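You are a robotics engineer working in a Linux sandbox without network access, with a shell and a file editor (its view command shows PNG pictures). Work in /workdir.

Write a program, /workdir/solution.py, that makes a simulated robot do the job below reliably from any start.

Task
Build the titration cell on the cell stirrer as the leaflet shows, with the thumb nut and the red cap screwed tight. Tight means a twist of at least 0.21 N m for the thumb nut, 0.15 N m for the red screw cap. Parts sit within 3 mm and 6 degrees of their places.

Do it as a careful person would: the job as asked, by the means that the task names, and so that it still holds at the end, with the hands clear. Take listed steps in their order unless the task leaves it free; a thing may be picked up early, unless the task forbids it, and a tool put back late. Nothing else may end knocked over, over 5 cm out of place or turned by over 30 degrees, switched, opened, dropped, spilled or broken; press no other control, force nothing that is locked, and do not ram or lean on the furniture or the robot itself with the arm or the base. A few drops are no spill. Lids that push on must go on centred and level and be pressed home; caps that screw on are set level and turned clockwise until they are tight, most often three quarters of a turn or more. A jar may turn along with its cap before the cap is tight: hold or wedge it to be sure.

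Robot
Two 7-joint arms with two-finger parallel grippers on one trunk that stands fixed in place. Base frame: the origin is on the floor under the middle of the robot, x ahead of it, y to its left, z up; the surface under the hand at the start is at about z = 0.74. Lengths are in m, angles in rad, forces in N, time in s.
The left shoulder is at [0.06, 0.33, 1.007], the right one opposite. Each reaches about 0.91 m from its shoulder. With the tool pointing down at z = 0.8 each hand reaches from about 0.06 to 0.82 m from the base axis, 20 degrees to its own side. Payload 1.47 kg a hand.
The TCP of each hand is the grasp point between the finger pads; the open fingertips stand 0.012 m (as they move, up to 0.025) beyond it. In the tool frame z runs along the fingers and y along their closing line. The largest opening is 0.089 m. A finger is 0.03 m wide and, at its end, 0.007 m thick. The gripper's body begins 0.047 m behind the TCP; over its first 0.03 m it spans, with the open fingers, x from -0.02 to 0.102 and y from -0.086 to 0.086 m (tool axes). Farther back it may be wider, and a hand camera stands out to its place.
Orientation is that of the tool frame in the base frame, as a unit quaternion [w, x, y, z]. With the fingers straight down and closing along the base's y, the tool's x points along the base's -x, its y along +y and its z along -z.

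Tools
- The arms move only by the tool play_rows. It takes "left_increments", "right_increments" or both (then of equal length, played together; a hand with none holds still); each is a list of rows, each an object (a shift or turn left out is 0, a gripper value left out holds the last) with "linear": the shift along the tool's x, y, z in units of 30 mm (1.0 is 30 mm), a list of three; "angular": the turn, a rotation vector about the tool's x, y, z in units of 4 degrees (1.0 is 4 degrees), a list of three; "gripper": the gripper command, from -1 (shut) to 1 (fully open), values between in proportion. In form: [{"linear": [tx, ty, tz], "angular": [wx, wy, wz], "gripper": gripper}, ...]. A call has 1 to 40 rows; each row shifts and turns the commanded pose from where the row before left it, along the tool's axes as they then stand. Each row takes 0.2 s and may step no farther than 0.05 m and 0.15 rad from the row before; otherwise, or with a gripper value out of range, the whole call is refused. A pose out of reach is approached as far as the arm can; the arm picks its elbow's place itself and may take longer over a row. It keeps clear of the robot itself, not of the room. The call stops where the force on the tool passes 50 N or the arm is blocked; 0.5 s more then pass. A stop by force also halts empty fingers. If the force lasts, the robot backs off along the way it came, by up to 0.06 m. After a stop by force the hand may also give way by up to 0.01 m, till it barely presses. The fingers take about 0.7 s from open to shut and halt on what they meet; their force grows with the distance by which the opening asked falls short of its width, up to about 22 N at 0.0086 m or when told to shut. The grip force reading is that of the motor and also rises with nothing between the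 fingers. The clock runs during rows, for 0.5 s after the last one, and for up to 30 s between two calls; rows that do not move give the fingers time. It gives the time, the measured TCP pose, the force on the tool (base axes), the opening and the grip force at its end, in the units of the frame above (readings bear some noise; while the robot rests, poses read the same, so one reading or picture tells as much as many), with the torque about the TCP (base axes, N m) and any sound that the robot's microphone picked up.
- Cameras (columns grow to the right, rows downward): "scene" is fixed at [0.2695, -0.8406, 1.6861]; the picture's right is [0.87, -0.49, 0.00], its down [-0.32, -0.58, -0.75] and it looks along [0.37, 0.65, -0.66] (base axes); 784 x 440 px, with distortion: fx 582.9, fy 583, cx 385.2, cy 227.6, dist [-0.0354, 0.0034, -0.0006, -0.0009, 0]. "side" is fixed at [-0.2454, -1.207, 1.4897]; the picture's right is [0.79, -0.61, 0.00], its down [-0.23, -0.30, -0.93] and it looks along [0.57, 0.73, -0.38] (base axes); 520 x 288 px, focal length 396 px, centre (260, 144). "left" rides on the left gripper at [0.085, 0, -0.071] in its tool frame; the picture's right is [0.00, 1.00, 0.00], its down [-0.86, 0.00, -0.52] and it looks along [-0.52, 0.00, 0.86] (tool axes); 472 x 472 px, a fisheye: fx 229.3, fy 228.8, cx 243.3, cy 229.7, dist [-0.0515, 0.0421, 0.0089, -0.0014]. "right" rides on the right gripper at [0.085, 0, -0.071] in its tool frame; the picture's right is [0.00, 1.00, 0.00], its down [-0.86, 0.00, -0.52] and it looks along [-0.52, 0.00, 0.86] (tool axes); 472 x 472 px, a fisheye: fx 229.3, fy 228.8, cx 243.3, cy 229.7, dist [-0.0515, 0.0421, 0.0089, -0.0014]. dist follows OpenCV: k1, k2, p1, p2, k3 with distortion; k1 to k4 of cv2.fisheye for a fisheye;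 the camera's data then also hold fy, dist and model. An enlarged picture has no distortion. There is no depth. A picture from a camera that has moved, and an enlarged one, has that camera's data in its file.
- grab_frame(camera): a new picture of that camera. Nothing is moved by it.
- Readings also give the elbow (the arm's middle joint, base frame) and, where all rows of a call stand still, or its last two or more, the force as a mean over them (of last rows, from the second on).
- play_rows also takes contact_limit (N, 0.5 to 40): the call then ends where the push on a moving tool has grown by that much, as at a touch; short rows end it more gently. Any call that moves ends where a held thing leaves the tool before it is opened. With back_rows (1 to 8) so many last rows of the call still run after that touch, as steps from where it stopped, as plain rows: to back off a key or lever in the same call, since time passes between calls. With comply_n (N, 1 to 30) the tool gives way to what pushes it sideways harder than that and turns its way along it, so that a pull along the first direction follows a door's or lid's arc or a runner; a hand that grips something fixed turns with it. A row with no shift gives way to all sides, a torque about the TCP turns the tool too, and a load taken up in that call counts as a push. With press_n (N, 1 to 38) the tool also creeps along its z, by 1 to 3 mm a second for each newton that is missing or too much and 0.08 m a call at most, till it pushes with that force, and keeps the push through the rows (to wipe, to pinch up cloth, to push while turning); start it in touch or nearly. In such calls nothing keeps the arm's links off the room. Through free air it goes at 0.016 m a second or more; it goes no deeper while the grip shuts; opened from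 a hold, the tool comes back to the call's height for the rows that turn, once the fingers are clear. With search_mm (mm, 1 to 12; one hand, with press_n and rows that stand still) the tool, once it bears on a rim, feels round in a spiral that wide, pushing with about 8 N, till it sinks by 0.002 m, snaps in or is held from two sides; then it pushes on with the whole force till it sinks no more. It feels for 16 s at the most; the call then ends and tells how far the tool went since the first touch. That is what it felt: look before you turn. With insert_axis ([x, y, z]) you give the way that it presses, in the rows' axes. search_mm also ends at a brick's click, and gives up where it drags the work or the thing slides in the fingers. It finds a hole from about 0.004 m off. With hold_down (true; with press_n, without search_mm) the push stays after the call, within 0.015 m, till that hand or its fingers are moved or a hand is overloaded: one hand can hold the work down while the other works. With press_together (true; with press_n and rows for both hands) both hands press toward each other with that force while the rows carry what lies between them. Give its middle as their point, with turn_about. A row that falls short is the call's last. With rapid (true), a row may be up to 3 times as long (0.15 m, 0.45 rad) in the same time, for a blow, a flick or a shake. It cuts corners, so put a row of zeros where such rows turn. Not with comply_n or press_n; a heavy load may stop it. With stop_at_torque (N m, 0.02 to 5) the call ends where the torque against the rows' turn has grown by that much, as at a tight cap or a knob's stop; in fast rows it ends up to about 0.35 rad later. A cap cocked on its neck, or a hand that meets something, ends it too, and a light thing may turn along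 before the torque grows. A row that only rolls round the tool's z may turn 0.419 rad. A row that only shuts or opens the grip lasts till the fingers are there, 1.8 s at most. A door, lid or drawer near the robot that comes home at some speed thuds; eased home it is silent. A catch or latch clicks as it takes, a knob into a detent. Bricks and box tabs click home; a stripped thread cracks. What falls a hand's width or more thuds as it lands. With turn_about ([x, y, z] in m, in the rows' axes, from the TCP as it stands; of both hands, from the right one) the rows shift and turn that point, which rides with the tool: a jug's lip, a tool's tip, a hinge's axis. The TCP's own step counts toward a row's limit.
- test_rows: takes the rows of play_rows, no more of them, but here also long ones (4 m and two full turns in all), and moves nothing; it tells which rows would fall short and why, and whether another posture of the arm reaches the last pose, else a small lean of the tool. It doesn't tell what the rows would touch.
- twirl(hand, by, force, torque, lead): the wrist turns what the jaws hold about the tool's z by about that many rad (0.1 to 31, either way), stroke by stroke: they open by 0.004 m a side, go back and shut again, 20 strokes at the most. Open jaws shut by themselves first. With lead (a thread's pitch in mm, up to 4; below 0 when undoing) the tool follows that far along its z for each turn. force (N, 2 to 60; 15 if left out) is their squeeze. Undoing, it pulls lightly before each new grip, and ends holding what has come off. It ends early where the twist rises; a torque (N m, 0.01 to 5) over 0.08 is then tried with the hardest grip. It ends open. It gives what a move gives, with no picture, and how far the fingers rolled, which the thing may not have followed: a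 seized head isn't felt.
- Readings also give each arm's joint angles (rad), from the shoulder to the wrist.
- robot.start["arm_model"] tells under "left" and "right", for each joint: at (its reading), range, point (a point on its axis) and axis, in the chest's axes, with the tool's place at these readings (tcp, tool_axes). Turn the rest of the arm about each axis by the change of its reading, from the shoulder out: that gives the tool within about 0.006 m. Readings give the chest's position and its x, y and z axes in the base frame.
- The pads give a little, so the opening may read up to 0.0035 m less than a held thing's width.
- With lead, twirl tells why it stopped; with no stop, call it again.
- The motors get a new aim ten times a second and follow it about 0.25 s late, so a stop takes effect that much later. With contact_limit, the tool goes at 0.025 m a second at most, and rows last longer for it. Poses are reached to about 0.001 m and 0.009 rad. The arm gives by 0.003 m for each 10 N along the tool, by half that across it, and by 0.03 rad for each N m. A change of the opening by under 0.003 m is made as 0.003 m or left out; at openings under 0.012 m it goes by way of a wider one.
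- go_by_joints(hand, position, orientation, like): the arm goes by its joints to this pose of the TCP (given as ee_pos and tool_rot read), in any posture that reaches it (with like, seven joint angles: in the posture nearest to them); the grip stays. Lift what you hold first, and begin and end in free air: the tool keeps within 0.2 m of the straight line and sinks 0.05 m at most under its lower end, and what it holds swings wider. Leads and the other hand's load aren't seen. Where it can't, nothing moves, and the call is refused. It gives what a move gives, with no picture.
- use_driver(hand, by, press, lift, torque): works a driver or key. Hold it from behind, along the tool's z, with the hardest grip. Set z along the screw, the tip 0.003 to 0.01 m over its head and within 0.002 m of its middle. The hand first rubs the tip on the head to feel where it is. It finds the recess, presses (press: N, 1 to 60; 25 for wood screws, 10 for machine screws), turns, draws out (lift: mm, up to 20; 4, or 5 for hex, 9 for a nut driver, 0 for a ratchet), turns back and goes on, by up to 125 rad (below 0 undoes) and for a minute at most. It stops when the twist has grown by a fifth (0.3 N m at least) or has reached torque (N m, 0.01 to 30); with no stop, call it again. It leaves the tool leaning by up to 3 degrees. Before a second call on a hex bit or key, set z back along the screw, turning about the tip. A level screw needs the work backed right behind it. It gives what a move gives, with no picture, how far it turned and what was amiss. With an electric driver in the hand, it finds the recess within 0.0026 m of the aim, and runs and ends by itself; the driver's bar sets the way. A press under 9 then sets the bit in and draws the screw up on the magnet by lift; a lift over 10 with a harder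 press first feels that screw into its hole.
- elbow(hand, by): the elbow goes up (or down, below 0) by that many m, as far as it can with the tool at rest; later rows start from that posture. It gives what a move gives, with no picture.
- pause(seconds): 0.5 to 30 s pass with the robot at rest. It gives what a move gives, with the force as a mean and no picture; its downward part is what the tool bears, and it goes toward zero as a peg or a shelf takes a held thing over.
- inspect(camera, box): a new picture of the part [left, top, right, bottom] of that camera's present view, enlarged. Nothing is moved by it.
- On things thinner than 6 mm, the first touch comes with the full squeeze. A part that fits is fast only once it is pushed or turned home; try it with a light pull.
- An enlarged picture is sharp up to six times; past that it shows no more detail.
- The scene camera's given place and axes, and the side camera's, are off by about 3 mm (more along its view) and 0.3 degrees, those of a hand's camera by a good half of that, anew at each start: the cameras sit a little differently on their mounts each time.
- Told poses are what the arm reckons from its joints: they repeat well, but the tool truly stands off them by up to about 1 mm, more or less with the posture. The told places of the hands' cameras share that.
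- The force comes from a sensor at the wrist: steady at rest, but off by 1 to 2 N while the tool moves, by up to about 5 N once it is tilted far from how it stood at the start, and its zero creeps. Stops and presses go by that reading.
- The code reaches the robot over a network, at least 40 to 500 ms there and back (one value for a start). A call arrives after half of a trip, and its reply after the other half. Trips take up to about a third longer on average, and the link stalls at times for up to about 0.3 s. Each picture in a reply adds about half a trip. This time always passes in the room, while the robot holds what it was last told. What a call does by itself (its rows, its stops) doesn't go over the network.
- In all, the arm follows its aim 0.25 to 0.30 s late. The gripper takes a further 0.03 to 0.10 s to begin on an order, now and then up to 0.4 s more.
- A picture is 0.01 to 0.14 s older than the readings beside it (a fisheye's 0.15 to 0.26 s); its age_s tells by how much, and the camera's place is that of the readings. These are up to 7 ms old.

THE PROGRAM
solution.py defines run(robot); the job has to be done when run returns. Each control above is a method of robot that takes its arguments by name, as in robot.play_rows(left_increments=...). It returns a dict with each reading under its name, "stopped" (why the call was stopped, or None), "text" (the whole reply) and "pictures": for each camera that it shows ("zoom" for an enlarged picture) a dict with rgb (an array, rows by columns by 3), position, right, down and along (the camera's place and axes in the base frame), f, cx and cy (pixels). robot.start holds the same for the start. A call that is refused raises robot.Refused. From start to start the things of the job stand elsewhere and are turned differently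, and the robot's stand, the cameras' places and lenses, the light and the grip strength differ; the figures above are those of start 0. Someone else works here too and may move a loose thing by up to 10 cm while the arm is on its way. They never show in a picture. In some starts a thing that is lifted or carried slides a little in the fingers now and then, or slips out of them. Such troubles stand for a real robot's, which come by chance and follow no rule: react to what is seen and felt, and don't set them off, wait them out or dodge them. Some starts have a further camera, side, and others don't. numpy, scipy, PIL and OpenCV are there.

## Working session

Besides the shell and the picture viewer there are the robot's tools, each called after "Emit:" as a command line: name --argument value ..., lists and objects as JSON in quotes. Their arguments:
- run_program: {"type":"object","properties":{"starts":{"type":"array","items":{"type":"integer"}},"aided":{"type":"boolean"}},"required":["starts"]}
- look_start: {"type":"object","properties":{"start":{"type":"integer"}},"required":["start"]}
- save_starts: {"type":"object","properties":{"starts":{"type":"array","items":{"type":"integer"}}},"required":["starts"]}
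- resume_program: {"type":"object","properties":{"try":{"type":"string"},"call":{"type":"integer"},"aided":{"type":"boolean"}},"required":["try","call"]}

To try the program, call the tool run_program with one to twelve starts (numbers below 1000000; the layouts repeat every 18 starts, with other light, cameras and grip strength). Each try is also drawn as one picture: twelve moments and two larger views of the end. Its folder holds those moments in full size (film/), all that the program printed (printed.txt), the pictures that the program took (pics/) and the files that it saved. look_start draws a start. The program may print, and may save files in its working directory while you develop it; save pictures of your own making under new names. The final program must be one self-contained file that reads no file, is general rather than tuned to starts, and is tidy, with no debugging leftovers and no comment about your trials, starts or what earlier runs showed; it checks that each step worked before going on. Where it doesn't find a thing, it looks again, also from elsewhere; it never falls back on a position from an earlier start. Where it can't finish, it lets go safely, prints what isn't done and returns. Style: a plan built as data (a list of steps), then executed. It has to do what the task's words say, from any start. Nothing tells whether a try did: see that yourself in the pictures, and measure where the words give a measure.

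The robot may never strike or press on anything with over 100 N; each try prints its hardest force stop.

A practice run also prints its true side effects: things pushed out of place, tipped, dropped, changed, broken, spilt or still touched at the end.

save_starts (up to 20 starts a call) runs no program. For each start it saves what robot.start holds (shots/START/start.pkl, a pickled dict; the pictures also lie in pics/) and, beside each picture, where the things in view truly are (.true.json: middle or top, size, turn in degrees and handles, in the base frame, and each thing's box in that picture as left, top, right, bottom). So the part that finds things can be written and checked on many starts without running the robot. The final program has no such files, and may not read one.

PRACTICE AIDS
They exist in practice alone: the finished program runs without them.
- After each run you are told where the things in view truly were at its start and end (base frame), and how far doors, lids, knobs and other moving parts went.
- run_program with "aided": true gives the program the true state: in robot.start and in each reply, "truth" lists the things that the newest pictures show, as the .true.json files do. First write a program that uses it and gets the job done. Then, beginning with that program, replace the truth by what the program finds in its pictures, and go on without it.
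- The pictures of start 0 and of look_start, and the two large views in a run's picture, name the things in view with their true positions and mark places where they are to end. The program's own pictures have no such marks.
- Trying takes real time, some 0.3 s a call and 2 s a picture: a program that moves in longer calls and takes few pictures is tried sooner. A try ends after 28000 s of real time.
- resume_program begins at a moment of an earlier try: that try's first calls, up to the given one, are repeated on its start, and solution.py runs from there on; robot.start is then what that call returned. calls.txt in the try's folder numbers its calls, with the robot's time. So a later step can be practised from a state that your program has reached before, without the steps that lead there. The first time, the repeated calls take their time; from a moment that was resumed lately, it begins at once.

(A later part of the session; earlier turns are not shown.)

```bash
cd /workdir; cat src/c_vision.py src/d_hand.py
```

```text
# ---------------------------------------------------------------- seeing

HUES = {"blue": (-0.35, 0.51), "red": (1.0, -0.04), "yellow": (0.15, -0.8), "green": (-0.5, -0.26),
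        "purple": (0.3, 0.42), "wood": (0.11, -0.26)}       # log red over green, log blue over green


class View:
    """An enlarged picture from a hand's camera. `screens` are point sets whose hulls hide what lies behind them."""

    def __init__(self, picture, offset, screens, white=None):
        axes = np.array([picture[key] for key in ("right", "down", "along")])
        self.eye, self.focal = picture["position"] + offset, picture["f"]
        lens = np.array([[self.focal, 0, picture["cx"]], [0, self.focal, picture["cy"]], [0, 0, 1]]) @ axes
        self.lens = np.c_[lens, -lens @ self.eye]
        self.open = np.ones(picture["rgb"].shape[:2], np.float32)
        for points in screens:
            pixels = carry(self.lens, points)
            pixels = pixels[pixels[:, 2] > 0.005]
            if len(pixels):
                hull = cv2.convexHull((pixels[:, :2] / pixels[:, 2:]).astype(np.int32))
                cv2.fillConvexPoly(self.open, hull, 0)
        log = np.log(cv2.GaussianBlur(picture["rgb"].astype(np.float32), (0, 0), 0.8) + 6)
        self.white = np.median(log[:len(log) * 2 // 3], (0, 1)) if white is None else white
        red, green, blue = np.moveaxis(log - self.white, 2, 0)
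        self.tint, self.light = (red - green) + 1j * (blue - green), (red + green + blue) / 3
        self.shades = {}

    def seen_from(self, frame):
        """Makes it a view of the points of another frame."""
        self.lens, self.eye = self.lens @ frame, carry(inverse(frame), self.eye[None])[0]
        return self

    def shade(self, name, blur):
        """A picture in which what is `name` stands about 1 over its surroundings."""
        if (name, blur) not in self.shades:
            if name in HUES:
                match = self.tint / complex(*HUES[name])
                image = np.clip(match.real - np.abs(match.imag), 0, 1.3)
            elif name == "black":
                image = -np.exp(self.light).clip(max=1)
            elif name == "paper":
                ink = np.clip((cv2.blur(self.light, (7, 7)) - self.light - 0.05) / 0.02, 0, 3)
                cream = -cv2.blur(self.tint.imag, (7, 7)) / 0.1
                image = (ink + np.clip(cream, -0.5, 1)) * (cream < 2)
            else:
                by_light, by_tint = {"dark": (-1.5, -2.0), "pale": (4.0, -3.0), "grey": (0.0, -4.0)}[name]
                image = by_light * self.light + by_tint * np.abs(self.tint)
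            self.shades[name, blur] = cv2.GaussianBlur(image.astype(np.float32), (0, 0), blur)
        return self.shades[name, blur]

    def sample(self, image, poses, points):
        """An image's values at points (one set for each pose), and whether these are in plain view."""
        u, v, depth = np.moveaxis(carry((self.lens @ poses).astype(np.float32), points.astype(np.float32)), 2, 0)
        u, v = u / np.maximum(depth, 1e-3), v / np.maximum(depth, 1e-3)
        return cv2.remap(image, u, v, cv2.INTER_LINEAR), cv2.remap(self.open, u, v, cv2.INTER_NEAREST)


def likeness(views, edges, poses, scale, count=32):
    """How well the pictures show these edges for each pose, from -1 to 1, judged `scale` to either side of them."""
    total, seen = np.zeros(len(poses)), np.zeros(len(poses))
    for view in views:
        pixels = carry(view.lens, poses[:, :3, 3])
        inside = np.abs(pixels[:, :2] / pixels[:, 2:] - len(view.open) / 2).max(1) < 1.5 * len(view.open)
        chosen = np.flatnonzero(inside & (pixels[:, 2] > 0))
        for some in np.array_split(chosen, len(chosen) // 20000 + 1) if len(chosen) else ():
            blur = max(0.5, round(0.8 * scale * view.focal / np.median(pixels[chosen, 2])) / 2)
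            eye = np.einsum("nji,nj->ni", poses[some, :3, :3], view.eye - poses[some, :3, 3])
            for edge in edges:
                (inner, inner_seen), (outer, outer_seen) = (view.sample(view.shade(edge.shade, blur), poses[some], points)
                                                            for points in edge.probes(eye, scale, count))
                total[some] += (np.tanh(1.5 * (inner - outer)) * inner_seen * outer_seen).sum(1)
                seen[some] += (inner_seen * outer_seen).sum(1)
    return 1.4 * total / (seen + 0.4 * count * len(edges))


def nudged(pose, steps):
    """The pose shifted by steps[:, :3] and turned about its own origin by steps[:, 3:], along the base's axes."""
    poses = pose_of(rotvec=steps[:, 3:]) @ pose
    poses[:, :3, 3] = pose[:3, 3] + steps[:, :3]
    return poses


def ways_on_table(kind):
    return np.eye(6)[:2] if kind.round else np.eye(6)[[0, 1, 5]] / [[1], [1], [kind.extent]]


def refine(views, edges, pose, ways, scales):
    """Climbs from a pose to the one that the pictures show best; gives it with its likeness."""
    steps = np.array(list(itertools.product((0, -1, 1), repeat=len(ways)))) @ ways
    for scale in scales:
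        for stride in (scale / 2, scale / 5, scale / 12):
            for _ in range(6):
                poses = nudged(pose, steps * stride)
                scores = likeness(views, edges, poses, scale)
                pose = poses[scores.argmax()]
                if scores.argmax() == 0:
                    break
    return pose, scores.max()


def search(views, kind, stance, area, finest):
    """The best pose for a thing that stands like `stance` somewhere in an area, with its likeness."""
    grain, edges = kind.grain * MM, kind.edges
    yaws = np.zeros(1) if kind.round else np.arange(-np.pi, np.pi, min(grain / kind.extent * 1.5, 0.2))
    centred = [solid for solid in edges if not any(solid.at + solid.half)]
    places = lattice(*area, grain)
    poses = np.repeat((spin(np.zeros(1) if centred else yaws[yaws < 0]) @ stance)[:, None], len(places), 1)
    poses[..., :2, 3] = places
    scores = np.array([likeness(views, centred or edges, turned, grain, 16 if centred else 32) for turned in poses])
    scores, found = scores.max(0), []
    for _ in range(6):
        if np.isfinite(scores.max()):
            place = places[scores.argmax()]
            scores[norm(places - place, axis=1) < 3 * grain] = -np.inf
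            turned = spin(yaws) @ stance
            turned[:, :2, 3] = place
            best = turned[likeness(views, edges, turned, grain).argmax()]
            found.append(refine(views, edges, best, ways_on_table(kind), (grain, max(finest, grain / 2))))
    pose, score = max(found, key=lambda pair: pair[1])
    if finest < grain / 2:
        pose, score = refine(views, edges, pose, ways_on_table(kind), np.geomspace(grain / 2, finest, 3)[1:])
    return pose, score


# ---------------------------------------------------------------- hands and arms

CAMERA = np.array([85.0, 0.0, -71.0]) * MM
CAMERA_AXES = np.array([[0.0, 1.0, 0.0], [-0.857, 0.0, -0.516], [-0.516, 0.0, 0.857]])
FULL_OPENING = 0.089
ELBOW_LIMIT = 0.356     # farther to the left, the elbow may meet the wall


def fingertip(opening):
    """How far the fingertips stand beyond the TCP."""
    return np.sqrt(0.055 ** 2 - (opening / 2 - 0.0095) ** 2) - 0.030


def finger_boxes(opening):
    """Plates, spines, knuckles and linkages of both fingers, as pairs of corners in the tool frame."""
    boxes = [[(-16, 0, -40), (16, 7, 0)], [(-8.3, 7, -40), (8.3, 13.5, -8)], [(-14, 2, -58), (14, 17, -39)]]
    boxes += [[(-14, 10 + 7 * k, -80), (14, 17 + 7 * k, -44 - 6.5 * k)] for k in (1, 2, 3, 4)]
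    boxes = MM * np.array(boxes) + (0, opening / 2, fingertip(opening))
    return np.concatenate([boxes, boxes * (1, -1, 1)])


def finger_edges(opening, side):
    """A finger's outline as the hand's camera sees it, in the tool's axes from the level of the tips."""
    pad, back = side * opening / MM / 2, side * (opening / MM / 2 + 7)
    return [Line((16, pad + 2 * side, -1.75), (16, back - side, -1.75), (0.6, 0, 0.8), "black"),
            Line((16, back, -4), (16, back, -13), (0, side, 0), "black"),
            Line((11, pad, -0.63), (-11, pad, -0.63), (0, -side, 0), "black"),
            Line((-14.2, pad, -7), (-14.2, pad, -21), (0, -side, 0), "black")]


PALM, *BACK_OF_HAND = MM * np.array([[(-22, -51, -150), (38, 51, -47)], [(-58, -19, -125), (-33, 19, -82)],
                                     [(75, -16, -104), (115, 16, -66)], [(-50, -50, -290), (50, 50, -150)]])


def hand_points(opening, spacing):
    """Points all over the hand and the wrist, in the tool frame."""
    fingers = [lattice(*box, spacing * (1 if box[1, 2] > 0 else 1.6)) for box in finger_boxes(opening)]
    return np.concatenate(fingers + [lattice(*box, spacing * 3.5) for box in (PALM, *BACK_OF_HAND)])


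class Kinematics:
    """Joint angles and poses of one arm. Postures are solved with the elbow upright, in the arm's own plane."""

    def __init__(self, model, chest):
        self.told = np.array(model["at"])
        self.points = np.array(model["point"]) + chest
        self.axes = np.array(model["axis"]) / norm(model["axis"], axis=1, keepdims=True)
        self.tool = pose_of(np.add(model["tcp"], chest), Rotation.from_matrix(model["tool_axes"]).inv().as_rotvec())

    def forward(self, angles):
        """For rows of angles: the tool's poses, and a point on each joint's axis with that axis."""
        pose, points, axes = np.tile(np.eye(4), (len(angles), 1, 1)), [], []
        for point, axis, change in zip(self.points, self.axes, (angles - self.told).T):
            points.append(carry(pose, point[None])[:, 0])
            axes.append(pose[:, :3, :3] @ axis)
            pose = pose @ pose_of(point, np.outer(change, axis)) @ pose_of(-point)
        return pose @ self.tool, np.stack(points, 1), np.stack(axes, 1)

    def solve(self, poses):
        """Angles for poses, and how much each posture strains the arm (infinite if it is out of reach)."""
        shape, poses = poses.shape[:-2], poses.reshape(-1, 4, 4)
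        wrist = poses[:, :3, 3] - 0.247 * poses[:, :3, 2] - self.points[0]
        angles = np.tile([0.0, 0.2, 0.0, 1.6, 0.0, 1.2, 0.0], (len(poses), 1))
        angles[:, 0] = np.arctan2(wrist[:, 1], wrist[:, 0]) * self.axes[0, 2]
        tool, _, axes = self.forward(angles)
        wanted = inverse(tool) @ poses
        angles[:, 6] = np.arctan2(wanted[:, 1, 0], wanted[:, 0, 0]) * (axes[:, 6] * tool[:, :3, 2]).sum(1)
        for _ in range(14):
            tool, points, axes = self.forward(angles)
            error = np.c_[poses[:, :3, 3] - tool[:, :3, 3], 0.25 * rotvec_of(poses @ inverse(tool))]
            moves = np.concatenate([np.cross(axes, tool[:, None, :3, 3] - points), 0.25 * axes], 2)
            moves[:, 2] = 0
            step = (moves @ np.linalg.solve(np.swapaxes(moves, 1, 2) @ moves + 1e-4 * np.eye(6), error[..., None]))[..., 0]
            angles += step * 0.4 / np.abs(step).max(1, keepdims=True).clip(0.4)
        elbow, bend, roll = angles[:, 3], angles[:, 5], np.abs(angles[:, 6])
        # how near the arm is to each of its limits: 1 at the limit, 0 where it is at ease
        near = np.max([(0.8 - elbow) / 0.25, (elbow - 2.6) / 0.3, (0.4 - bend) / 0.25, (roll - 2.2) / 0.5,
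                       (points[:, 3, 1] - ELBOW_LIMIT) / 0.012 + 1], 0).clip(0)
        strain = 3 * (1.1 - elbow).clip(0) + 0.1 * roll + 8 * near ** 2
        strain[(near > 1) | (norm(error, axis=1) > MM)] = np.inf
        return angles.reshape(shape + (7,)), strain.reshape(shape)


class Arm:
    """The moves, the touch and the sight of one arm."""

    def __init__(self, robot, side, readings):
        self.robot, self.side, self.readings = robot, side, readings
        self.kinematics = Kinematics(robot.start["arm_model"][side], robot.start["chest position"])
        self.outward = 1 if side == "left" else -1
        self.home = pose_of((0.22, 0.33 * self.outward, 1.15)) @ attitude(0.0, 0.26)
        self.hub = pose_of((0.45, 0.28 * self.outward, 1.12)) @ attitude(0.0, 0.26)
        self.camera_error, self.white = np.zeros(3), None
        self.load, self.in_hand = None, None        # the part that it holds, and its pose in the tool frame
        self.aim = self.pose                        # the commanded pose

    def read(self, what):
        return np.array(self.readings[f"{self.side}_{what}"])

    @property
    def pose(self):
        return pose_of(self.read("ee_pos"), Rotation.from_quat(np.roll(self.read("tool_rot"), -1)).as_rotvec())

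    def call(self, control, may_stop=False, **arguments):
        try:
            reply = getattr(self.robot, control)(**arguments)
        except self.robot.Refused as refusal:
            raise Trouble(f"the {self.side} arm refused a move: {refusal}") from refusal
        self.readings.update(reply)
        if reply["stopped"]:
            self.aim = self.pose
        if reply["stopped"] and not may_stop:
            raise Trouble(f"the {self.side} arm was stopped: {reply['stopped']}")
        return reply

    def play(self, rows, **options):
        """Plays rows; tells whether one of the options ended them early."""
        for first in range(0, len(rows), 40):
            arguments = {f"{self.side}_increments": rows[first:first + 40], **options}
            if self.call("play_rows", may_stop=bool(options), **arguments)["stopped"]:
                return True
        return False

    def follow(self, poses, **options):
        """Moves the tool through poses, one row for each."""
        steps, self.aim = inverse(np.r_[[self.aim], poses[:-1]]) @ poses, poses[-1]
        rows = [{"linear": (step[:3, 3] / 0.03).tolist(), "angular": (rotvec_of(step) / np.radians(4)).tolist()}
                for step in steps]
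        return self.play(rows, **options)

    def glide(self, goal, stride=0.015, **options):
        """Moves the tool along a straight line."""
        shift, turn = (goal - self.aim)[:3, 3], rotvec_of(goal @ inverse(self.aim))
        count = int(max(norm(shift) / stride, norm(turn) / 0.12)) + 1
        return self.follow(nudged(self.aim, np.outer(np.arange(1, count + 1) / count, np.r_[shift, turn])), **options)

    def sink_to(self, height, force=5.0):
        """Lowers the TCP gently to a height or to a touch; gives how far short of the height it is."""
        self.glide(lift(height - self.aim[2, 3]) @ self.aim, 0.003, contact_limit=force)
        return self.pose[2, 3] - height

    def feel(self):
        """Feels round for the hole under the held part and lets the part sink into it."""
        self.play([{}] * 8, press_n=8, search_mm=4, insert_axis=(-self.aim[2, :3]).tolist())
        self.aim = self.pose

    def swing(self, pose, angles):
        quaternion = np.roll(Rotation.from_matrix(pose[:3, :3]).as_quat(), 1)
        self.call("go_by_joints", hand=self.side, position=pose[:3, 3].tolist(), orientation=quaternion.tolist(),
                  like=angles.tolist())
        self.aim = pose

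    def open_to(self, opening):
        self.play([{"gripper": float(np.clip(2 * opening / FULL_OPENING - 1, -1, 1))}])

    def rest(self):
        self.call("pause", seconds=0.5)

    def look(self, points, margin, screened=True):
        """An enlarged picture that takes in the points and a margin round them."""
        lens, tool = self.robot.start["pictures"][self.side], self.pose
        right, down, along = CAMERA_AXES @ (carry(inverse(tool), points) - CAMERA).T
        aside = np.hypot(right, down) + 1e-9
        pixels = np.c_[right, down] * (lens["f"] * np.arctan2(aside, along) / aside)[:, None] + (lens["cx"], lens["cy"])
        half = np.clip(np.ptp(pixels, axis=0).max() / 2 + lens["f"] * margin / np.hypot(aside, along).mean(), 40, 140)
        middle = np.clip((pixels.min(0) + pixels.max(0)) / 2, half, len(lens["rgb"]) - half)
        corner, size = (middle - half).astype(int), int(2 * half)
        picture = self.call("inspect", camera=self.side, box=np.r_[corner, corner + size].tolist())["pictures"]["zoom"]
        boxes = [*finger_boxes(self.read("width")), PALM] if screened else []
        screens = [carry(tool, lattice(box.min(0) - MM, box.max(0) + MM)) for box in boxes]
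        if screened and self.load:
            screens += [carry(tool @ self.in_hand, solid.hull()) for solid in KINDS[self.load].body]
        return View(picture, tool[:3, :3] @ self.camera_error, screens, self.white)

    def sight_fingers(self):
        """How far the camera is from its told place, judged by the open fingertips, and how clearly they show."""
        tips = lift(fingertip(self.read("width")))
        fingers = [finger_edges(self.read("width"), side) for side in (-1, 1)]
        corners = [carry(self.pose @ tips, MM * np.array([edge.end for edge in finger])) for finger in fingers]
        views = [self.look(points, 0.005, screened=False).seen_from(self.pose) for points in corners]
        ways = np.c_[CAMERA_AXES * [[1], [1], [2]], np.zeros((3, 3))]
        seen, score = refine(views, sum(fingers, []), tips, ways, MM * np.array([4, 2, 1, 0.4]))
        return self.camera_error + (tips - seen)[:3, 3], score
```

```bash
cd /workdir; cat src/e_room.py src/f_job.py; cat harness.py rv.py
```

```text
# ---------------------------------------------------------------- the room: where things are, and ways round them

LEANS = np.radians(np.arange(0, 41, 5))
HEADINGS = np.radians(np.arange(0, 360, 10))
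OFFSETS = np.array([-9.0, -4.5, 0.0, 4.5, 9.0])     # of a part's axis from the middle of the pads, mm
TO_TAKE, TO_LEAVE = 10 * MM, 5 * MM                 # how much wider than a part the fingers open
NEIGHBOUR = Kind((Solid(5, 0, 30, at=(0, -300), half=(400, 290)), Solid(5, 0, 270, at=(250, -350), half=(150, 290))))
RESTING_HAND = Kind((Solid(100, 0, 900),))


def grasps_of(grip):
    """Tool poses in a part's frame, by lean, offset and heading, and how poor a hold each gives."""
    sine = np.sin(LEANS)[:, None]
    crossing = grip.floor + (OFFSETS + 16) * sine       # the height at which the pads' end crosses the part's axis
    overlap = np.minimum(grip.top - crossing, (15 - OFFSETS) / (sine + 1e-6))
    anchors = pose_of(np.r_[grip.at, 0] * MM) @ lift(crossing * MM)
    tools = pose_of(-np.outer(OFFSETS * MM, [1, 0, 0]) - fingertip(grip.width * MM) * UP)
    poses = anchors[:, :, None] @ attitude(HEADINGS[None, None], LEANS[:, None, None]) @ tools[None, :, None]
    cost = 1.7 * LEANS[:, None] + np.abs(OFFSETS + 12 * sine) / 15 + 0.3 * (6 - overlap).clip(0)
    return poses, np.where(overlap < 3, np.inf, cost)[..., None]


class Room:
    """What is known of the things on the table, and the planning that goes by it."""

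    def __init__(self, arms):
        self.arms = arms
        self.where = {}     # poses of the things that are not in a hand
        self.on = {}        # what a thing stands in or on, if not the table

    def move(self, name, pose):
        """Notes a thing's new pose, and those of the things that stand on it."""
        for other in [other for other, base in self.on.items() if base == name]:
            self.move(other, pose @ inverse(self.where[name]) @ self.where[other])
        self.where[name] = pose

    def clearance(self, arm, poses, points, without=None, upward=1.0):
        """For each tool pose, the smallest gap between points of the tool frame and anything else."""
        points = carry(poses.astype(np.float32), points.astype(np.float32))
        x, y, z = points.reshape(-1, 3).T
        gaps = np.minimum(np.minimum(FRONT_WALL - x, LEFT_WALL - y), np.minimum(upward * (z - TABLE), FAR))
        things = [(KINDS[name], pose) for name, pose in self.where.items() if name != without]
        things += [(RESTING_HAND, pose_of((*other.home[:2, 3], TABLE))) for other in self.arms if other is not arm]
        for kind, pose in things + [(NEIGHBOUR, pose_of((0.6, -0.42, TABLE)))]:
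            gaps = np.minimum(gaps, kind.gap(pose, points.reshape(-1, 3), upward))
        return gaps.reshape(points.shape[:-1]).min(-1)

    def moving_points(self, arm):
        points = hand_points(arm.read("width"), 0.011)
        return np.r_[points, carry(arm.in_hand, KINDS[arm.load].points)] if arm.load else points

    def above(self, arm, pose):
        """The lowest pose straight over this one at which the hand and its load are in free air."""
        poses = lift(np.arange(0.01, 0.16, 0.005)) @ pose
        gaps = self.clearance(arm, poses, self.moving_points(arm)).clip(max=0.018)
        return poses[np.argmax(gaps - 0.001 * (arm.kinematics.solve(poses)[1] - 2).clip(0))]

    def route(self, arm, goal):
        """Poses and postures through which the arm gets to a pose by its joints, clear of everything."""
        def raised(pose):
            inward = (arm.kinematics.points[0] - pose[:3, 3]) * (1, 1, 0)
            return [pose_of(height * (UP + slant * inward / norm(inward))) @ pose
                    for height in (0.03, 0.06, 0.1, 0.15, 0.2) for slant in (0.0, 0.5)]

        stops = np.array([arm.pose, *raised(arm.pose), arm.hub, *raised(goal), goal])
        angles, strain = arm.kinematics.solve(stops)
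        if np.isinf(strain[-1]):
            raise Trouble(f"the {arm.side} arm does not reach its goal")
        angles[0], points = arm.read("joint angles"), self.moving_points(arm)
        elbow_limit = max(ELBOW_LIMIT, arm.read("elbow")[1] + 3 * MM)
        needed = min(0.014, 0.8 * self.clearance(arm, stops[[0, -1]], points).min())

        @cache
        def is_free(first, second):
            tools, joints, _ = arm.kinematics.forward(np.linspace(angles[first], angles[second], 30))
            tools[:, :3, 3] += np.linspace(*(stops[[first, second], :3, 3] - tools[[0, -1], :3, 3]), 30)
            return joints[:, 3, 1].max() < elbow_limit and self.clearance(arm, tools, points).min() > needed

        usable = np.flatnonzero(np.isfinite(strain))
        choices = [[[], *([[stop] for stop in usable if low <= stop < high])] for low, high in ((1, 11), (11, 12), (12, 22))]
        routes = [[0, *sum(via, []), 22] for via in itertools.product(*choices)]
        routes.sort(key=lambda route: (norm(np.diff(stops[route, :3, 3], axis=0), axis=1) + 0.03).sum())
        for route in routes:
            if all(is_free(*leg) for leg in itertools.pairwise(route)):
                return list(zip(stops[route[1:]], angles[route[1:]]))
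        raise Trouble(f"the {arm.side} arm has no free way to its goal")

    def vantage(self, arm, pose, name):
        """A pose near this one from which the camera sees a thing past the load and the other things."""
        heading = spin(np.arctan2(pose[1, 0], pose[0, 0]))
        shifts = carry(heading, lattice((-0.12, -0.09, 0.0), (0.0, 0.09, 0.12), 0.0301))
        poses = pose_of(shifts) @ pose
        targets = carry(self.where[name], KINDS[name].rim)
        eyes = carry(poses, CAMERA[None])
        sights = eyes[:, :, None] + (targets - eyes)[:, :, None] * np.linspace(0.1, 0.96, 36)[:, None]
        sights = sights.reshape(len(poses), -1, 3)
        hidden = np.min([KINDS[other].gap(at, sights.reshape(-1, 3)) for other, at in self.where.items()
                         if other != name], 0) < 0
        if arm.load:
            hidden |= KINDS[arm.load].gap(arm.in_hand, carry(inverse(poses), sights).reshape(-1, 3)) < 2 * MM
        toward = carry(inverse(poses), targets).mean(1) - CAMERA
        askew = np.arccos(toward @ CAMERA_AXES[2] / norm(toward, axis=1) * 0.999)
        cost = 4 * hidden.reshape(len(poses), len(targets), -1).any(2).mean(1) + 6 * norm(shifts, axis=1) + askew ** 2
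        cost += 0.3 * arm.kinematics.solve(poses)[1]
        cost[self.clearance(arm, poses, self.moving_points(arm)) < 0.015] = np.inf
        return poses[cost.argmin()] if np.isfinite(cost.min()) else pose

    def effort(self, arm, name, tools, spare, headroom):
        """The cost of working on a part at tool poses (by lean, offset and heading) and of rising from there."""
        plain = tools[:, len(OFFSETS) // 2, None]
        strain = arm.kinematics.solve(np.array([plain, lift(headroom) @ plain]))[1].max(0)
        cost = np.repeat(strain, len(OFFSETS), 1)
        points = hand_points(min(FULL_OPENING, KINDS[name].grip.width * MM + spare), 0.006)
        gaps = self.clearance(arm, tools[np.isfinite(cost)], points, without=name, upward=3.0)
        cost[np.isfinite(cost)] += np.where(gaps > 0.3 * MM, 4 * MM / gaps.clip(0.3 * MM), np.inf)
        return cost

    def plan_transfer(self, name, seat, depth):
        """The arm, and its tool's poses in the part's frame now and when seated, that move a part best."""
        kind, (grasps, hold) = KINDS[name], grasps_of(KINDS[name].grip)
        options = []
        for arm in self.arms:
            taking = hold + self.effort(arm, name, self.where[name] @ grasps, TO_TAKE, 0.06)
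            leaving = self.effort(arm, name, seat @ grasps, TO_LEAVE, depth + 0.03)
            total = taking + (leaving.min(2, keepdims=True) if kind.round else leaving)
            best = np.unravel_index(total.argmin(), total.shape)
            last = best[:2] + (leaving[best[:2]].argmin(),) if kind.round else best
            options.append((total[best], arm, grasps[best], grasps[last]))
        return cheapest(options, f"no grasp takes the {name} to its place")

    def plan_strokes(self, name, tight):
        """The arm, its tool's pose in a screw part's frame at the start of a stroke, and the stroke's angle."""
        grasps, hold = grasps_of(KINDS[name].grip)
        options = []
        for arm in self.arms:
            worst = cost = hold + self.effort(arm, name, tight @ grasps, TO_TAKE, 0.04)
            for count in range(1, 14):
                worst = np.maximum(worst, np.roll(cost, count, 2))
                best = np.unravel_index(worst.argmin(), worst.shape)
                options.append((worst[best] + 12 / count, arm, grasps[best], count * HEADINGS[1]))
        return cheapest(options, f"no grasp turns the {name}")


def cheapest(options, complaint):
    cost, *choice = min(options, key=lambda option: option[0])
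    if np.isinf(cost):
        raise Trouble(complaint)
    return choice


# ---------------------------------------------------------------- the job

SURVEY_SPOTS = {"left": ((0.70, 0.28), (0.46, 0.28), (0.62, 0.06)), "right": ((0.70, -0.2), (0.46, -0.26), (0.46, 0.0))}
CLEAR = 0.45        # the likeness from which a thing counts as seen
CLOSE_SCALES = MM * np.array([4.0, 2.0, 1.0, 0.6])


class Job:
    """The skills of which the steps are made."""

    def __init__(self, robot):
        readings = dict(robot.start)
        self.arms = [Arm(robot, side, readings) for side in ("left", "right")]
        self.room = Room(self.arms)
        self.where = self.room.where

    def go(self, arm, goal):
        for pose, angles in self.room.route(arm, goal):
            arm.swing(pose, angles)

    def park(self, arm):
        if norm(arm.pose[:3, 3] - arm.home[:3, 3]) > 0.02:
            self.go(arm, arm.home)

    def make_way_for(self, arm):
        for other in self.arms:
            if other is not arm:
                self.park(other)

    # -------- finding things

    def overlook(self, arm, spot):
        """Brings the camera high over a spot of the table."""
        heading = np.arctan2(*np.subtract(spot, arm.kinematics.points[0, :2])[::-1])
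        self.go(arm, pose_of((*spot, 1.16)) @ attitude(heading, 0.26) @ pose_of(-CAMERA))
        arm.rest()

    def survey(self):
        """Pictures of the whole bench; on the way each camera is set right by its own fingers."""
        views = []
        for arm in self.arms:
            arm.open_to(FULL_OPENING)
            clearest = 0.2
            for spot in SURVEY_SPOTS[arm.side]:
                self.overlook(arm, spot)
                if clearest < 0.6:
                    error, score = arm.sight_fingers()
                    if score > clearest:
                        arm.camera_error, clearest = error, score
                views.append(arm.look(np.array([[*spot, TABLE]]), 0.22))
                arm.white = views[-1].white
            self.park(arm)
        return views

    def find_kit(self):
        views = self.survey()
        for name in LOOSE:
            stance = lift(TABLE) @ (LEAFLET_STANCE if name == "leaflet" else np.eye(4))
            pose, score = search(views, KINDS[name], stance, BENCH, KINDS[name].grain * MM / 2)
            if score < CLEAR:
                raise Trouble(f"the {name} is not to be seen")
            self.where[name] = pose

        def filled(rack):
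            return {name: pose_of(carry(rack, MM * np.array([slot]))[0]) for name, slot in RACKED.items()}

        self.where.update(max(map(filled, self.where["rack"] @ spin(np.array([0, np.pi]))), key=lambda parts: sum(
            likeness(views, KINDS[name].edges, pose[None], 4 * MM)[0] for name, pose in parts.items())))
        self.room.on.update(dict.fromkeys(RACKED, "rack"))

    def measure(self, arm, name):
        """Takes a close look at a thing where it should be; gives its pose, or None if it is not there."""
        kind = KINDS[name]
        arm.rest()
        view = arm.look(carry(self.where[name], kind.rim), 0.015)
        pose, _ = refine([view], kind.edges, self.where[name], ways_on_table(kind), CLOSE_SCALES)
        return pose if likeness([view], kind.edges, pose[None], 2 * MM)[0] > kind.clear else None

    def seek(self, arm, name):
        """Looks for a thing that is no longer where it was: round that place, then all over the bench."""
        kind, old = KINDS[name], self.where[name]
        for spot in (old[:2, 3], *SURVEY_SPOTS[arm.side]):
            self.overlook(arm, spot)
            view = arm.look(np.array([[*spot, TABLE]]), 0.2)
            pose, score = search([view], kind, lift(old[2, 3]), BENCH, kind.grain * MM / 2)
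            if score > CLEAR + 0.1:
                return self.room.move(name, pose)
        raise Trouble(f"the {name} is not to be seen")

    def confirm(self, arm, name):
        """Updates a thing's place from a close look; tells whether it was about where it was thought to be."""
        pose = self.measure(arm, name)
        if pose is None:
            self.seek(arm, name)
            return False
        shift = norm(pose[:3, 3] - self.where[name][:3, 3])
        self.room.move(name, pose)
        return shift < 8 * MM

    # -------- handling things

    def close_on(self, arm, name, grasp):
        """Lowers the open fingers round a part and grips it."""
        grip, goal = KINDS[name].grip, self.where[name] @ grasp
        anchor = np.r_[grip.at, grip.top] * MM
        over = (KINDS[name].points[:, 2].max() - grip.floor * MM) + 4 * MM
        arm.glide(lift(over) @ goal, 0.012, contact_limit=8)
        short = arm.sink_to(goal[2, 3], 6.0)
        if short > 3 * MM:
            raise Trouble(f"a finger met something beside the {name}")
        arm.open_to(0.0)
        if not -4 < arm.read("width") / MM - grip.width < 1.5:
            raise Trouble(f"the fingers did not close on the {name}")
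        in_hand = inverse(arm.pose) @ self.where[name]
        in_hand[1, 3] -= carry(in_hand, anchor[None])[0, 1]
        return in_hand

    def take(self, step):
        """Picks a part up; gives the arm that holds it, and its tool's pose in the seated part's frame."""
        name = step.part
        for _ in range(4):
            arm, grasp, last = self.room.plan_transfer(name, step.let_go_at(self.where), step.depth * MM)
            self.make_way_for(arm)
            arm.open_to(KINDS[name].grip.width * MM + TO_TAKE)
            over = KINDS[name].points[:, 2].max() - KINDS[name].grip.floor * MM
            self.go(arm, self.room.above(arm, lift(over) @ self.where[name] @ grasp))
            if self.confirm(arm, name):
                arm.in_hand, arm.load = self.close_on(arm, name, grasp), name
                del self.where[name]
                self.room.on.pop(name, None)
                arm.glide(self.room.above(arm, arm.aim), 0.008)
                return arm, last
        raise Trouble(f"the {name} does not stay where it is seen")

    def check_hold(self, arm):
        kind = KINDS[arm.load]
        pose = arm.pose @ arm.in_hand
        load, arm.load = arm.load, None
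        view = arm.look(carry(pose, kind.points), 0.008)
        arm.load = load
        return view

    def bring(self, arm, step, last):
        """Carries the held part over its place and lowers it home."""
        for _ in range(3):
            hover = self.room.above(arm, lift(step.depth * MM) @ step.let_go_at(self.where) @ last)
            self.go(arm, self.room.vantage(arm, hover, step.base))
            if self.confirm(arm, step.base):
                break
        else:
            raise Trouble(f"the {step.base} does not stay where it is seen")
        self.check_hold(arm)
        seat, key = step.let_go_at(self.where), np.r_[step.key, 0][None] * MM
        goal = seat @ last if KINDS[step.part].round else seat @ inverse(arm.in_hand)
        goal[:3, 3] += (carry(seat, key) - carry(goal @ arm.in_hand, key))[0]
        self.go(arm, self.room.above(arm, lift(step.depth * MM) @ goal))
        arm.glide(lift((step.depth + 4) * MM) @ goal, 0.008, contact_limit=6)
        if step.drop:
            return arm.sink_to(goal[2, 3])
        short = arm.sink_to(goal[2, 3] - 3 * MM) - 3 * MM
        if short > min(2.5, step.depth / 2) * MM:
            arm.feel()
            short = arm.sink_to(goal[2, 3] - 3 * MM) - 3 * MM
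        if short > 2.5 * MM:
            raise Trouble(f"the {step.part} does not go in")
        arm.glide(lift(0.5 * MM) @ arm.aim)

    def let_go(self, arm, name):
        """Opens the fingers a little and draws them straight up."""
        arm.open_to(KINDS[name].grip.width * MM + TO_LEAVE)
        arm.load = None
        arm.glide(self.room.above(arm, arm.aim), 0.008)

    def twist(self, arm, axis):
        """The torque that the hand feels about a vertical axis."""
        return (arm.read("wrist_torque") + np.cross(arm.pose[:3, 3] - axis, arm.read("wrist_force")))[2]


@dataclass(frozen=True)
class Fit:
    """Takes a part and sets it into or onto its base."""
    part: str
    base: str
    seat: tuple             # where its foot comes to rest, in the base's frame
    depth: float            # how far it goes in
    key: tuple = (0, 0)     # the point of it that has to enter first
    drop: float = 0         # how far over its seat the fingers have to let go

    def __str__(self):
        return f"fit the {self.part}"

    def let_go_at(self, where):
        return where[self.base] @ pose_of(MM * (self.seat + self.drop * UP))

    def __call__(self, job):
        arm, last = job.take(self)
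        job.bring(arm, self, last)
        seat = job.where[self.part] = job.where[self.base] @ pose_of(MM * np.array(self.seat))
        job.room.on[self.part] = self.base
        job.let_go(arm, self.part)
        job.go(arm, job.room.vantage(arm, arm.aim, self.part))
        pose = job.measure(arm, self.part)
        if pose is None or norm(pose[:3, 3] - seat[:3, 3]) > 3 * MM:
            print(f"the {self.part} is not seen in its place")
        else:
            job.where[self.part] = pose


@dataclass(frozen=True)
class Screw:
    """Turns a part that rests on its thread clockwise, stroke by stroke, until it is tight."""
    part: str
    pitch: float
    travel: float           # about how far it goes down
    torque: float

    def __str__(self):
        return f"screw the {self.part} tight"

    def __call__(self, job):
        name, where, opening = self.part, job.where, KINDS[self.part].grip.width * MM + TO_TAKE
        arm, grasp, stroke = job.room.plan_strokes(name, lift(-self.travel * MM) @ where[name])
        job.make_way_for(arm)
        arm.open_to(opening)
        job.go(arm, job.room.above(arm, lift(0.015) @ where[name] @ grasp))
        job.confirm(arm, name)
        job.close_on(arm, name, grasp)
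        start, turned = where[name], 0.0

        def arc(first, last, step):
            angles = np.linspace(first, last, int(abs(last - first) / step) + 2)
            down = np.minimum((turned + (angles - first) * (last > first)) * self.pitch / (2 * np.pi), self.travel)
            return start @ lift(-down * MM) @ spin(-angles) @ grasp

        def angle():
            return (-rotvec_of(inverse(start) @ arm.pose @ inverse(grasp))[2] + 1) % (2 * np.pi) - 1

        def regrip():
            arm.open_to(opening)
            arm.follow(arc(angle(), 0.0, 0.14))
            arm.rest()
            idle = job.twist(arm, start[:3, 3])
            arm.open_to(0.0)
            return idle

        while turned < 2 * np.pi * (self.travel / self.pitch + 2.5):
            snug = arm.follow(arc(0.0, stroke, 0.11)[1:], stop_at_torque=0.1)
            turned += angle()
            idle = regrip()
            if snug:
                for _ in range(int(stroke / 0.05)):
                    arm.glide(start @ spin(-0.05) @ inverse(start) @ arm.aim)
                    arm.rest()
                    if job.twist(arm, start[:3, 3]) - idle > self.torque:
                        where[name] = start @ lift(-self.travel * MM)
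                        return job.let_go(arm, name)
                regrip()
        raise Trouble(f"the {name} does not get tight")


PLAN = [
    Fit("glass", "stirrer", (0, 0, 42), 12),
    Fit("disc", "glass", (0, 0, 4), 43, drop=53),
    Fit("lid", "stirrer", (0, 0, 135), 38, key=POST),
    Fit("thumb nut", "lid", (*POST, 43), 3),
    Screw("thumb nut", 1.25, 7.7, 0.29),
    Fit("septum", "lid", (*NECK, 34), 7),
    Fit("red cap", "lid", (*NECK, 38), 11),
    Screw("red cap", 3.0, 7.0, 0.22),
    Fit("right sleeve", "lid", (*RIGHT_PORT, 7), 12),
    Fit("left sleeve", "lid", (*LEFT_PORT, 7), 12),
    Fit("wide sleeve", "lid", (*WIDE_PORT, 7), 12),
    Fit("black electrode", "left sleeve", (0, 0, -43), 64),
    Fit("gas tube", "right sleeve", (0, 0, -43), 64),
    Fit("generator", "wide sleeve", (0, 0, -43), 64),
    Fit("drying tube", "generator", (0, 0, 78), 12),
]


def run(robot):
    job = Job(robot)
    job.find_kit()
    for step in PLAN:
        step(job)
    for arm in job.arms:
        job.park(arm)


# ======== development harness (not part of the final program)
import pickle as _pk, time as _tm, traceback as _tb, sys as _sys
TN={'stirrer':'cell stirrer','rack':'electrode holder','leaflet':'cell leaflet','glass':'glass cell body','disc':'stirring disc','lid':'cell lid','thumb nut':'thumb nut','red cap':'red screw cap','generator':'generator electrode','septum':'rubber septum','wide sleeve':'wide joint sleeve','left sleeve':'narrow joint sleeve','right sleeve':'narrow joint sleeve','black electrode':'black indicator electrode','gas tube':'gas inlet tube','drying tube':'orange drying tube'}
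_LOG=open('log.txt','w'); _PICS=[]; _S={'job':None,'n':0,'truth':None}
def _log(*a): print(*a,file=_LOG,flush=True)
def _r(x,n=1): return np.round(np.asarray(x,float),n).tolist()
def _tpose(t,name):
    p=pose_of([t['centre'][0],t['centre'][1],t['foot_top_z'][0]])@spin(np.radians(t['yaw']))
    return p@pose_of((0,-0.018,0)) if name in('lid','stirrer') else p
def _vs(name,pose,truth=None):
    ts=[t for t in (truth or _S['truth'] or []) if t['name']==TN[name]]
    if not ts or pose is None: return ''
    t=min(ts,key=lambda t:norm(_tpose(t,name)[:3,3]-pose[:3,3])); q=_tpose(t,name)
    return f"err {_r((pose-q)[:3,3]*1e3)} tilt {t['tilt']}"+('' if KINDS[name].round else f" yaw {np.degrees(rotvec_of(inverse(q)@pose)[2]):.1f}")
class _Spy:
    def __init__(s,r): s.r=r; s.start=r.start; s.Refused=r.Refused
    def __getattr__(s,k):
        def f(**a):
            _S['n']+=1
            try: r=getattr(s.r,k)(**a)
            except s.Refused as e: _log('  REFUSED',k,e); raise
            h=a.get('hand') or a.get('camera') or ('left' if 'left_increments' in a else 'right' if 'right_increments' in a else _S.get('h','left')); _S['h']=h
            if k in('inspect','grab_frame'):
                _S['truth']=r.get('truth'); j=_S['job']; arm=[x for x in j.arms if x.side==h][0]
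                arm.readings.update(r); p=r['pictures']['zoom' if k=='inspect' else h]
                _PICS.append(dict({x:v for x,v in p.items() if x!='rgb'},png=cv2.imencode('.png',p['rgb'])[1] if 0 else None,n=_S['n'],side=h,tool=arm.pose,width=float(arm.read('width')),truth=r.get('truth'),where=dict(j.where),load=arm.load,in_hand=arm.in_hand,cam=arm.camera_error,white=arm.white,why=[f.name for f in _tb.extract_stack()[-7:-1]],step=_S.get('step')))
            else:
                rows=a.get(h+'_increments') or []
                o={x:v for x,v in a.items() if x in('contact_limit','press_n','stop_at_torque','force','torque','by')}
                if rows and 'gripper' in rows[0]: o['grip']=round((rows[0]['gripper']+1)*44.5,1)
                extra=' | '.join(l for l in r['text'].split('\n') if l and not l.startswith(('left_','right_','chest','time_s','left joints','right joints','stops so','stopped')))
                _log(f"  {_S['n']} t{r['time_s']:.0f} {h[0]} {k[:4]}{len(rows) or ''} {o or ''} p{_r(np.array(r[h+'_ee_pos'])*1e3)} d{_r((np.array(r[h+'_ee_pos'])-[x for x in _S['job'].arms if x.side==h][0].aim[:3,3])*1e3) if k!='go_by_joints' else ''} F{_r(r[h+'_wrist_force'])} T{_r(r[h+'_wrist_torque'],2)} w{r[h+'_width']*1e3:.1f}/{r[h+'_finger_force']:.0f} j3 {r[h+'_joint angles'][2]:.2f}",('STOP '+r['stopped'][:110]) if r['stopped'] else '',extra[:200])
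            return r
        return f
def _wrap(cls,name,after):
    f=getattr(cls,name)
    def g(*a,**k):
        t=_tm.process_time()
        try: r=f(*a,**k)
        except Trouble as e: _log('!',name,'Trouble:',e); raise
        after(r,_tm.process_time()-t,*a); return r
    setattr(cls,name,g)
def _desc(g): return f"lean {np.degrees(np.arcsin(np.clip(g[2,0],-1,1))):.0f} head {np.degrees(np.arctan2(g[1,0],g[0,0])):.0f} p{_r(g[:3,3]*1e3)}"
_refine=refine
def refine(*a,**k):
    r=_refine(*a,**k); _S['fit']=r; return r
_likeness=likeness
def likeness(*a,**k):
    r=_likeness(*a,**k); _S['like']=r[0]; return r
_cheapest=cheapest
def cheapest(options,c):
    _S['cost']=min(o[0] for o in options); return _cheapest(options,c)
_wrap(Job,'measure',lambda r,t,j,arm,name,*a:_log(f"> {_S['n']} measure {name} score {_S['fit'][1]:.2f}/{_S['like']:.2f} moved {_r((_S['fit'][0]-j.where[name])[:2,3]*1e3)} head {np.degrees(np.arctan2(arm.pose[1,0],arm.pose[0,0])):.0f}",_vs(name,_S['fit'][0])))
_wrap(Arm,'sight_fingers',lambda r,t,arm:_log(f"> {_S['n']} fingers {arm.side} {_r(r[0]*1e3,2)} {r[1]:.2f}"))
_wrap(Job,'check_hold',lambda r,t,j,arm,*a:_log(f"> {_S['n']} hold {arm.load}",_vs(arm.load,arm.pose@arm.in_hand) if arm.load else ''))
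_wrap(Room,'plan_transfer',lambda r,t,ro,name,*a:_log(f"> plan {name} {r[0].side} cost {_S['cost']:.1f} {_desc(r[1])} -> {_desc(r[2])} cpu {t:.1f}"))
_wrap(Room,'plan_strokes',lambda r,t,ro,name,*a:_log(f"> strokes {name} {r[0].side} cost {_S['cost']:.1f} {_desc(r[1])} stroke {r[2]:.2f} cpu {t:.1f}"))
_wrap(Room,'route',lambda r,t,*a:t>1.5 and _log(f"> route {len(r)} cpu {t:.1f}"))
_wrap(Job,'seek',lambda r,t,j,arm,name,*a:_log(f"> SEEK {name} {_r(j.where[name][:3,3]*1e3)}",_vs(name,j.where[name])))
for _c in (Fit,Screw):
    def _mk(f):
        def g(s,*a,**k): _S['step']=str(s); _log('==',s,'call',_S['n']); return f(s,*a,**k)
        return g
    _c.__call__=_mk(_c.__call__)
_init=Job.__init__
def _i(s,r): _init(s,r); _S['job']=s
Job.__init__=_i
_run=run
def run(robot):
    try: _run(_Spy(robot))
    except Exception as e: _log(_tb.format_exc()); print('EXC',_S.get('step'),repr(e)[:150])
    finally: _pk.dump(_PICS,open('meta.pkl','wb'))
"helpers to replay the pictures of a run"
import sys,time,pickle,glob,json,os
os.environ['OMP_NUM_THREADS']='1'
exec(open('prog.py').read())
from ortho import hcat,vcat,sv
TN={'stirrer':'cell stirrer','rack':'electrode holder','leaflet':'cell leaflet','glass':'glass cell body','disc':'stirring disc','lid':'cell lid','thumb nut':'thumb nut','red cap':'red screw cap','generator':'generator electrode','septum':'rubber septum','wide sleeve':'wide joint sleeve','left sleeve':'narrow joint sleeve','right sleeve':'narrow joint sleeve','black electrode':'black indicator electrode','gas tube':'gas inlet tube','drying tube':'orange drying tube'}
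def pics(run):
    M=pickle.load(open(f'runs/{run}/meta.pkl','rb')); F=[f for f in sorted(glob.glob(f'runs/{run}/pics/*.png'),key=lambda f:int(os.path.basename(f).split('_')[0])) if '/000_' not in f]
    assert len(M)==len(F),(len(M),len(F))
    for m,f in zip(M,F): m['file']=f; m['run']=run
    return M
def rgb(m): return np.ascontiguousarray(cv2.imread(m['file'])[...,::-1])
def view(m,cam=None,screened=True,load=True):
    T=m['tool']; sc=[carry(T,lattice(b.min(0)-MM,b.max(0)+MM)) for b in [*finger_boxes(m['width']),PALM]] if screened else []
    if screened and load and m['load']: sc+=[carry(T@m['in_hand'],so.hull()) for so in KINDS[m['load']].body]
    v=View(dict(m,rgb=rgb(m)),T[:3,:3]@(m['cam'] if cam is None else cam),sc,m['white']); v.rgb=rgb(m); return v
def tpose(m,name,near=None):
    ts=[t for t in m['truth'] or [] if t['name']==TN[name]]
    out=[]
    for t in ts:
        p=pose_of([t['centre'][0],t['centre'][1],t['foot_top_z'][0]])@spin(np.radians(t['yaw'])); out.append(p@pose_of((0,-0.018,0)) if name in('lid','stirrer') else p)
    if near is not None: out.sort(key=lambda p:norm(p[:3,3]-near[:3,3]))
    return out[0] if out else None
def draw(im,v,edges,pose,col=(255,0,255),n=64):
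    for so in edges:
        for z in {so.top,so.bottom}:
            P=np.c_[so.outline(n)[0],np.full(n,z*MM)]; u=carry(v.lens,carry(pose,P)); u=u[u[:,2]>0]; u=u[:,:2]/u[:,2:]
            for a in u:
                if abs(a).max()<2000: cv2.circle(im,tuple(a.round().astype(int)),1,col,-1)
    return im
def bright(im,g=0.7): return (255*(im/255.)**g).astype(np.uint8)
def grid(ims,c,size=None):
    if size: ims=[cv2.resize(i,(size,size),interpolation=cv2.INTER_AREA) for i in ims]
    sv(vcat([hcat(ims[i:i+c]) for i in range(0,len(ims),c)]))
def lab(im,t): cv2.putText(im,str(t),(4,20),0,0.7,(255,255,0),2); return im
def calib(M,verbose=False):
    out={}
    F=[m for m in M if 'sight_fingers' in m['why']]
    for i in range(0,len(F),2):
        V=[view(m,np.zeros(3),False).seen_from(m['tool']) for m in F[i:i+2]]; m=F[i]; tips=lift(fingertip(m['width']))
        seen,sc=refine(V,finger_edges(m['width'],-1)+finger_edges(m['width'],1),tips,np.c_[CAMERA_AXES*[[1],[1],[2]],np.zeros((3,3))],MM*np.array([4,2,1,0.4])); e=(tips-seen)[:3,3]
        if verbose: print(m['run'],m['side'],(CAMERA_AXES@e*1e3).round(2),round(sc,2))
        if sc>out.get(m['side'],(0,0))[1]: out[m['side']]=(e,sc)
    return {k:v[0] for k,v in out.items()}
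```

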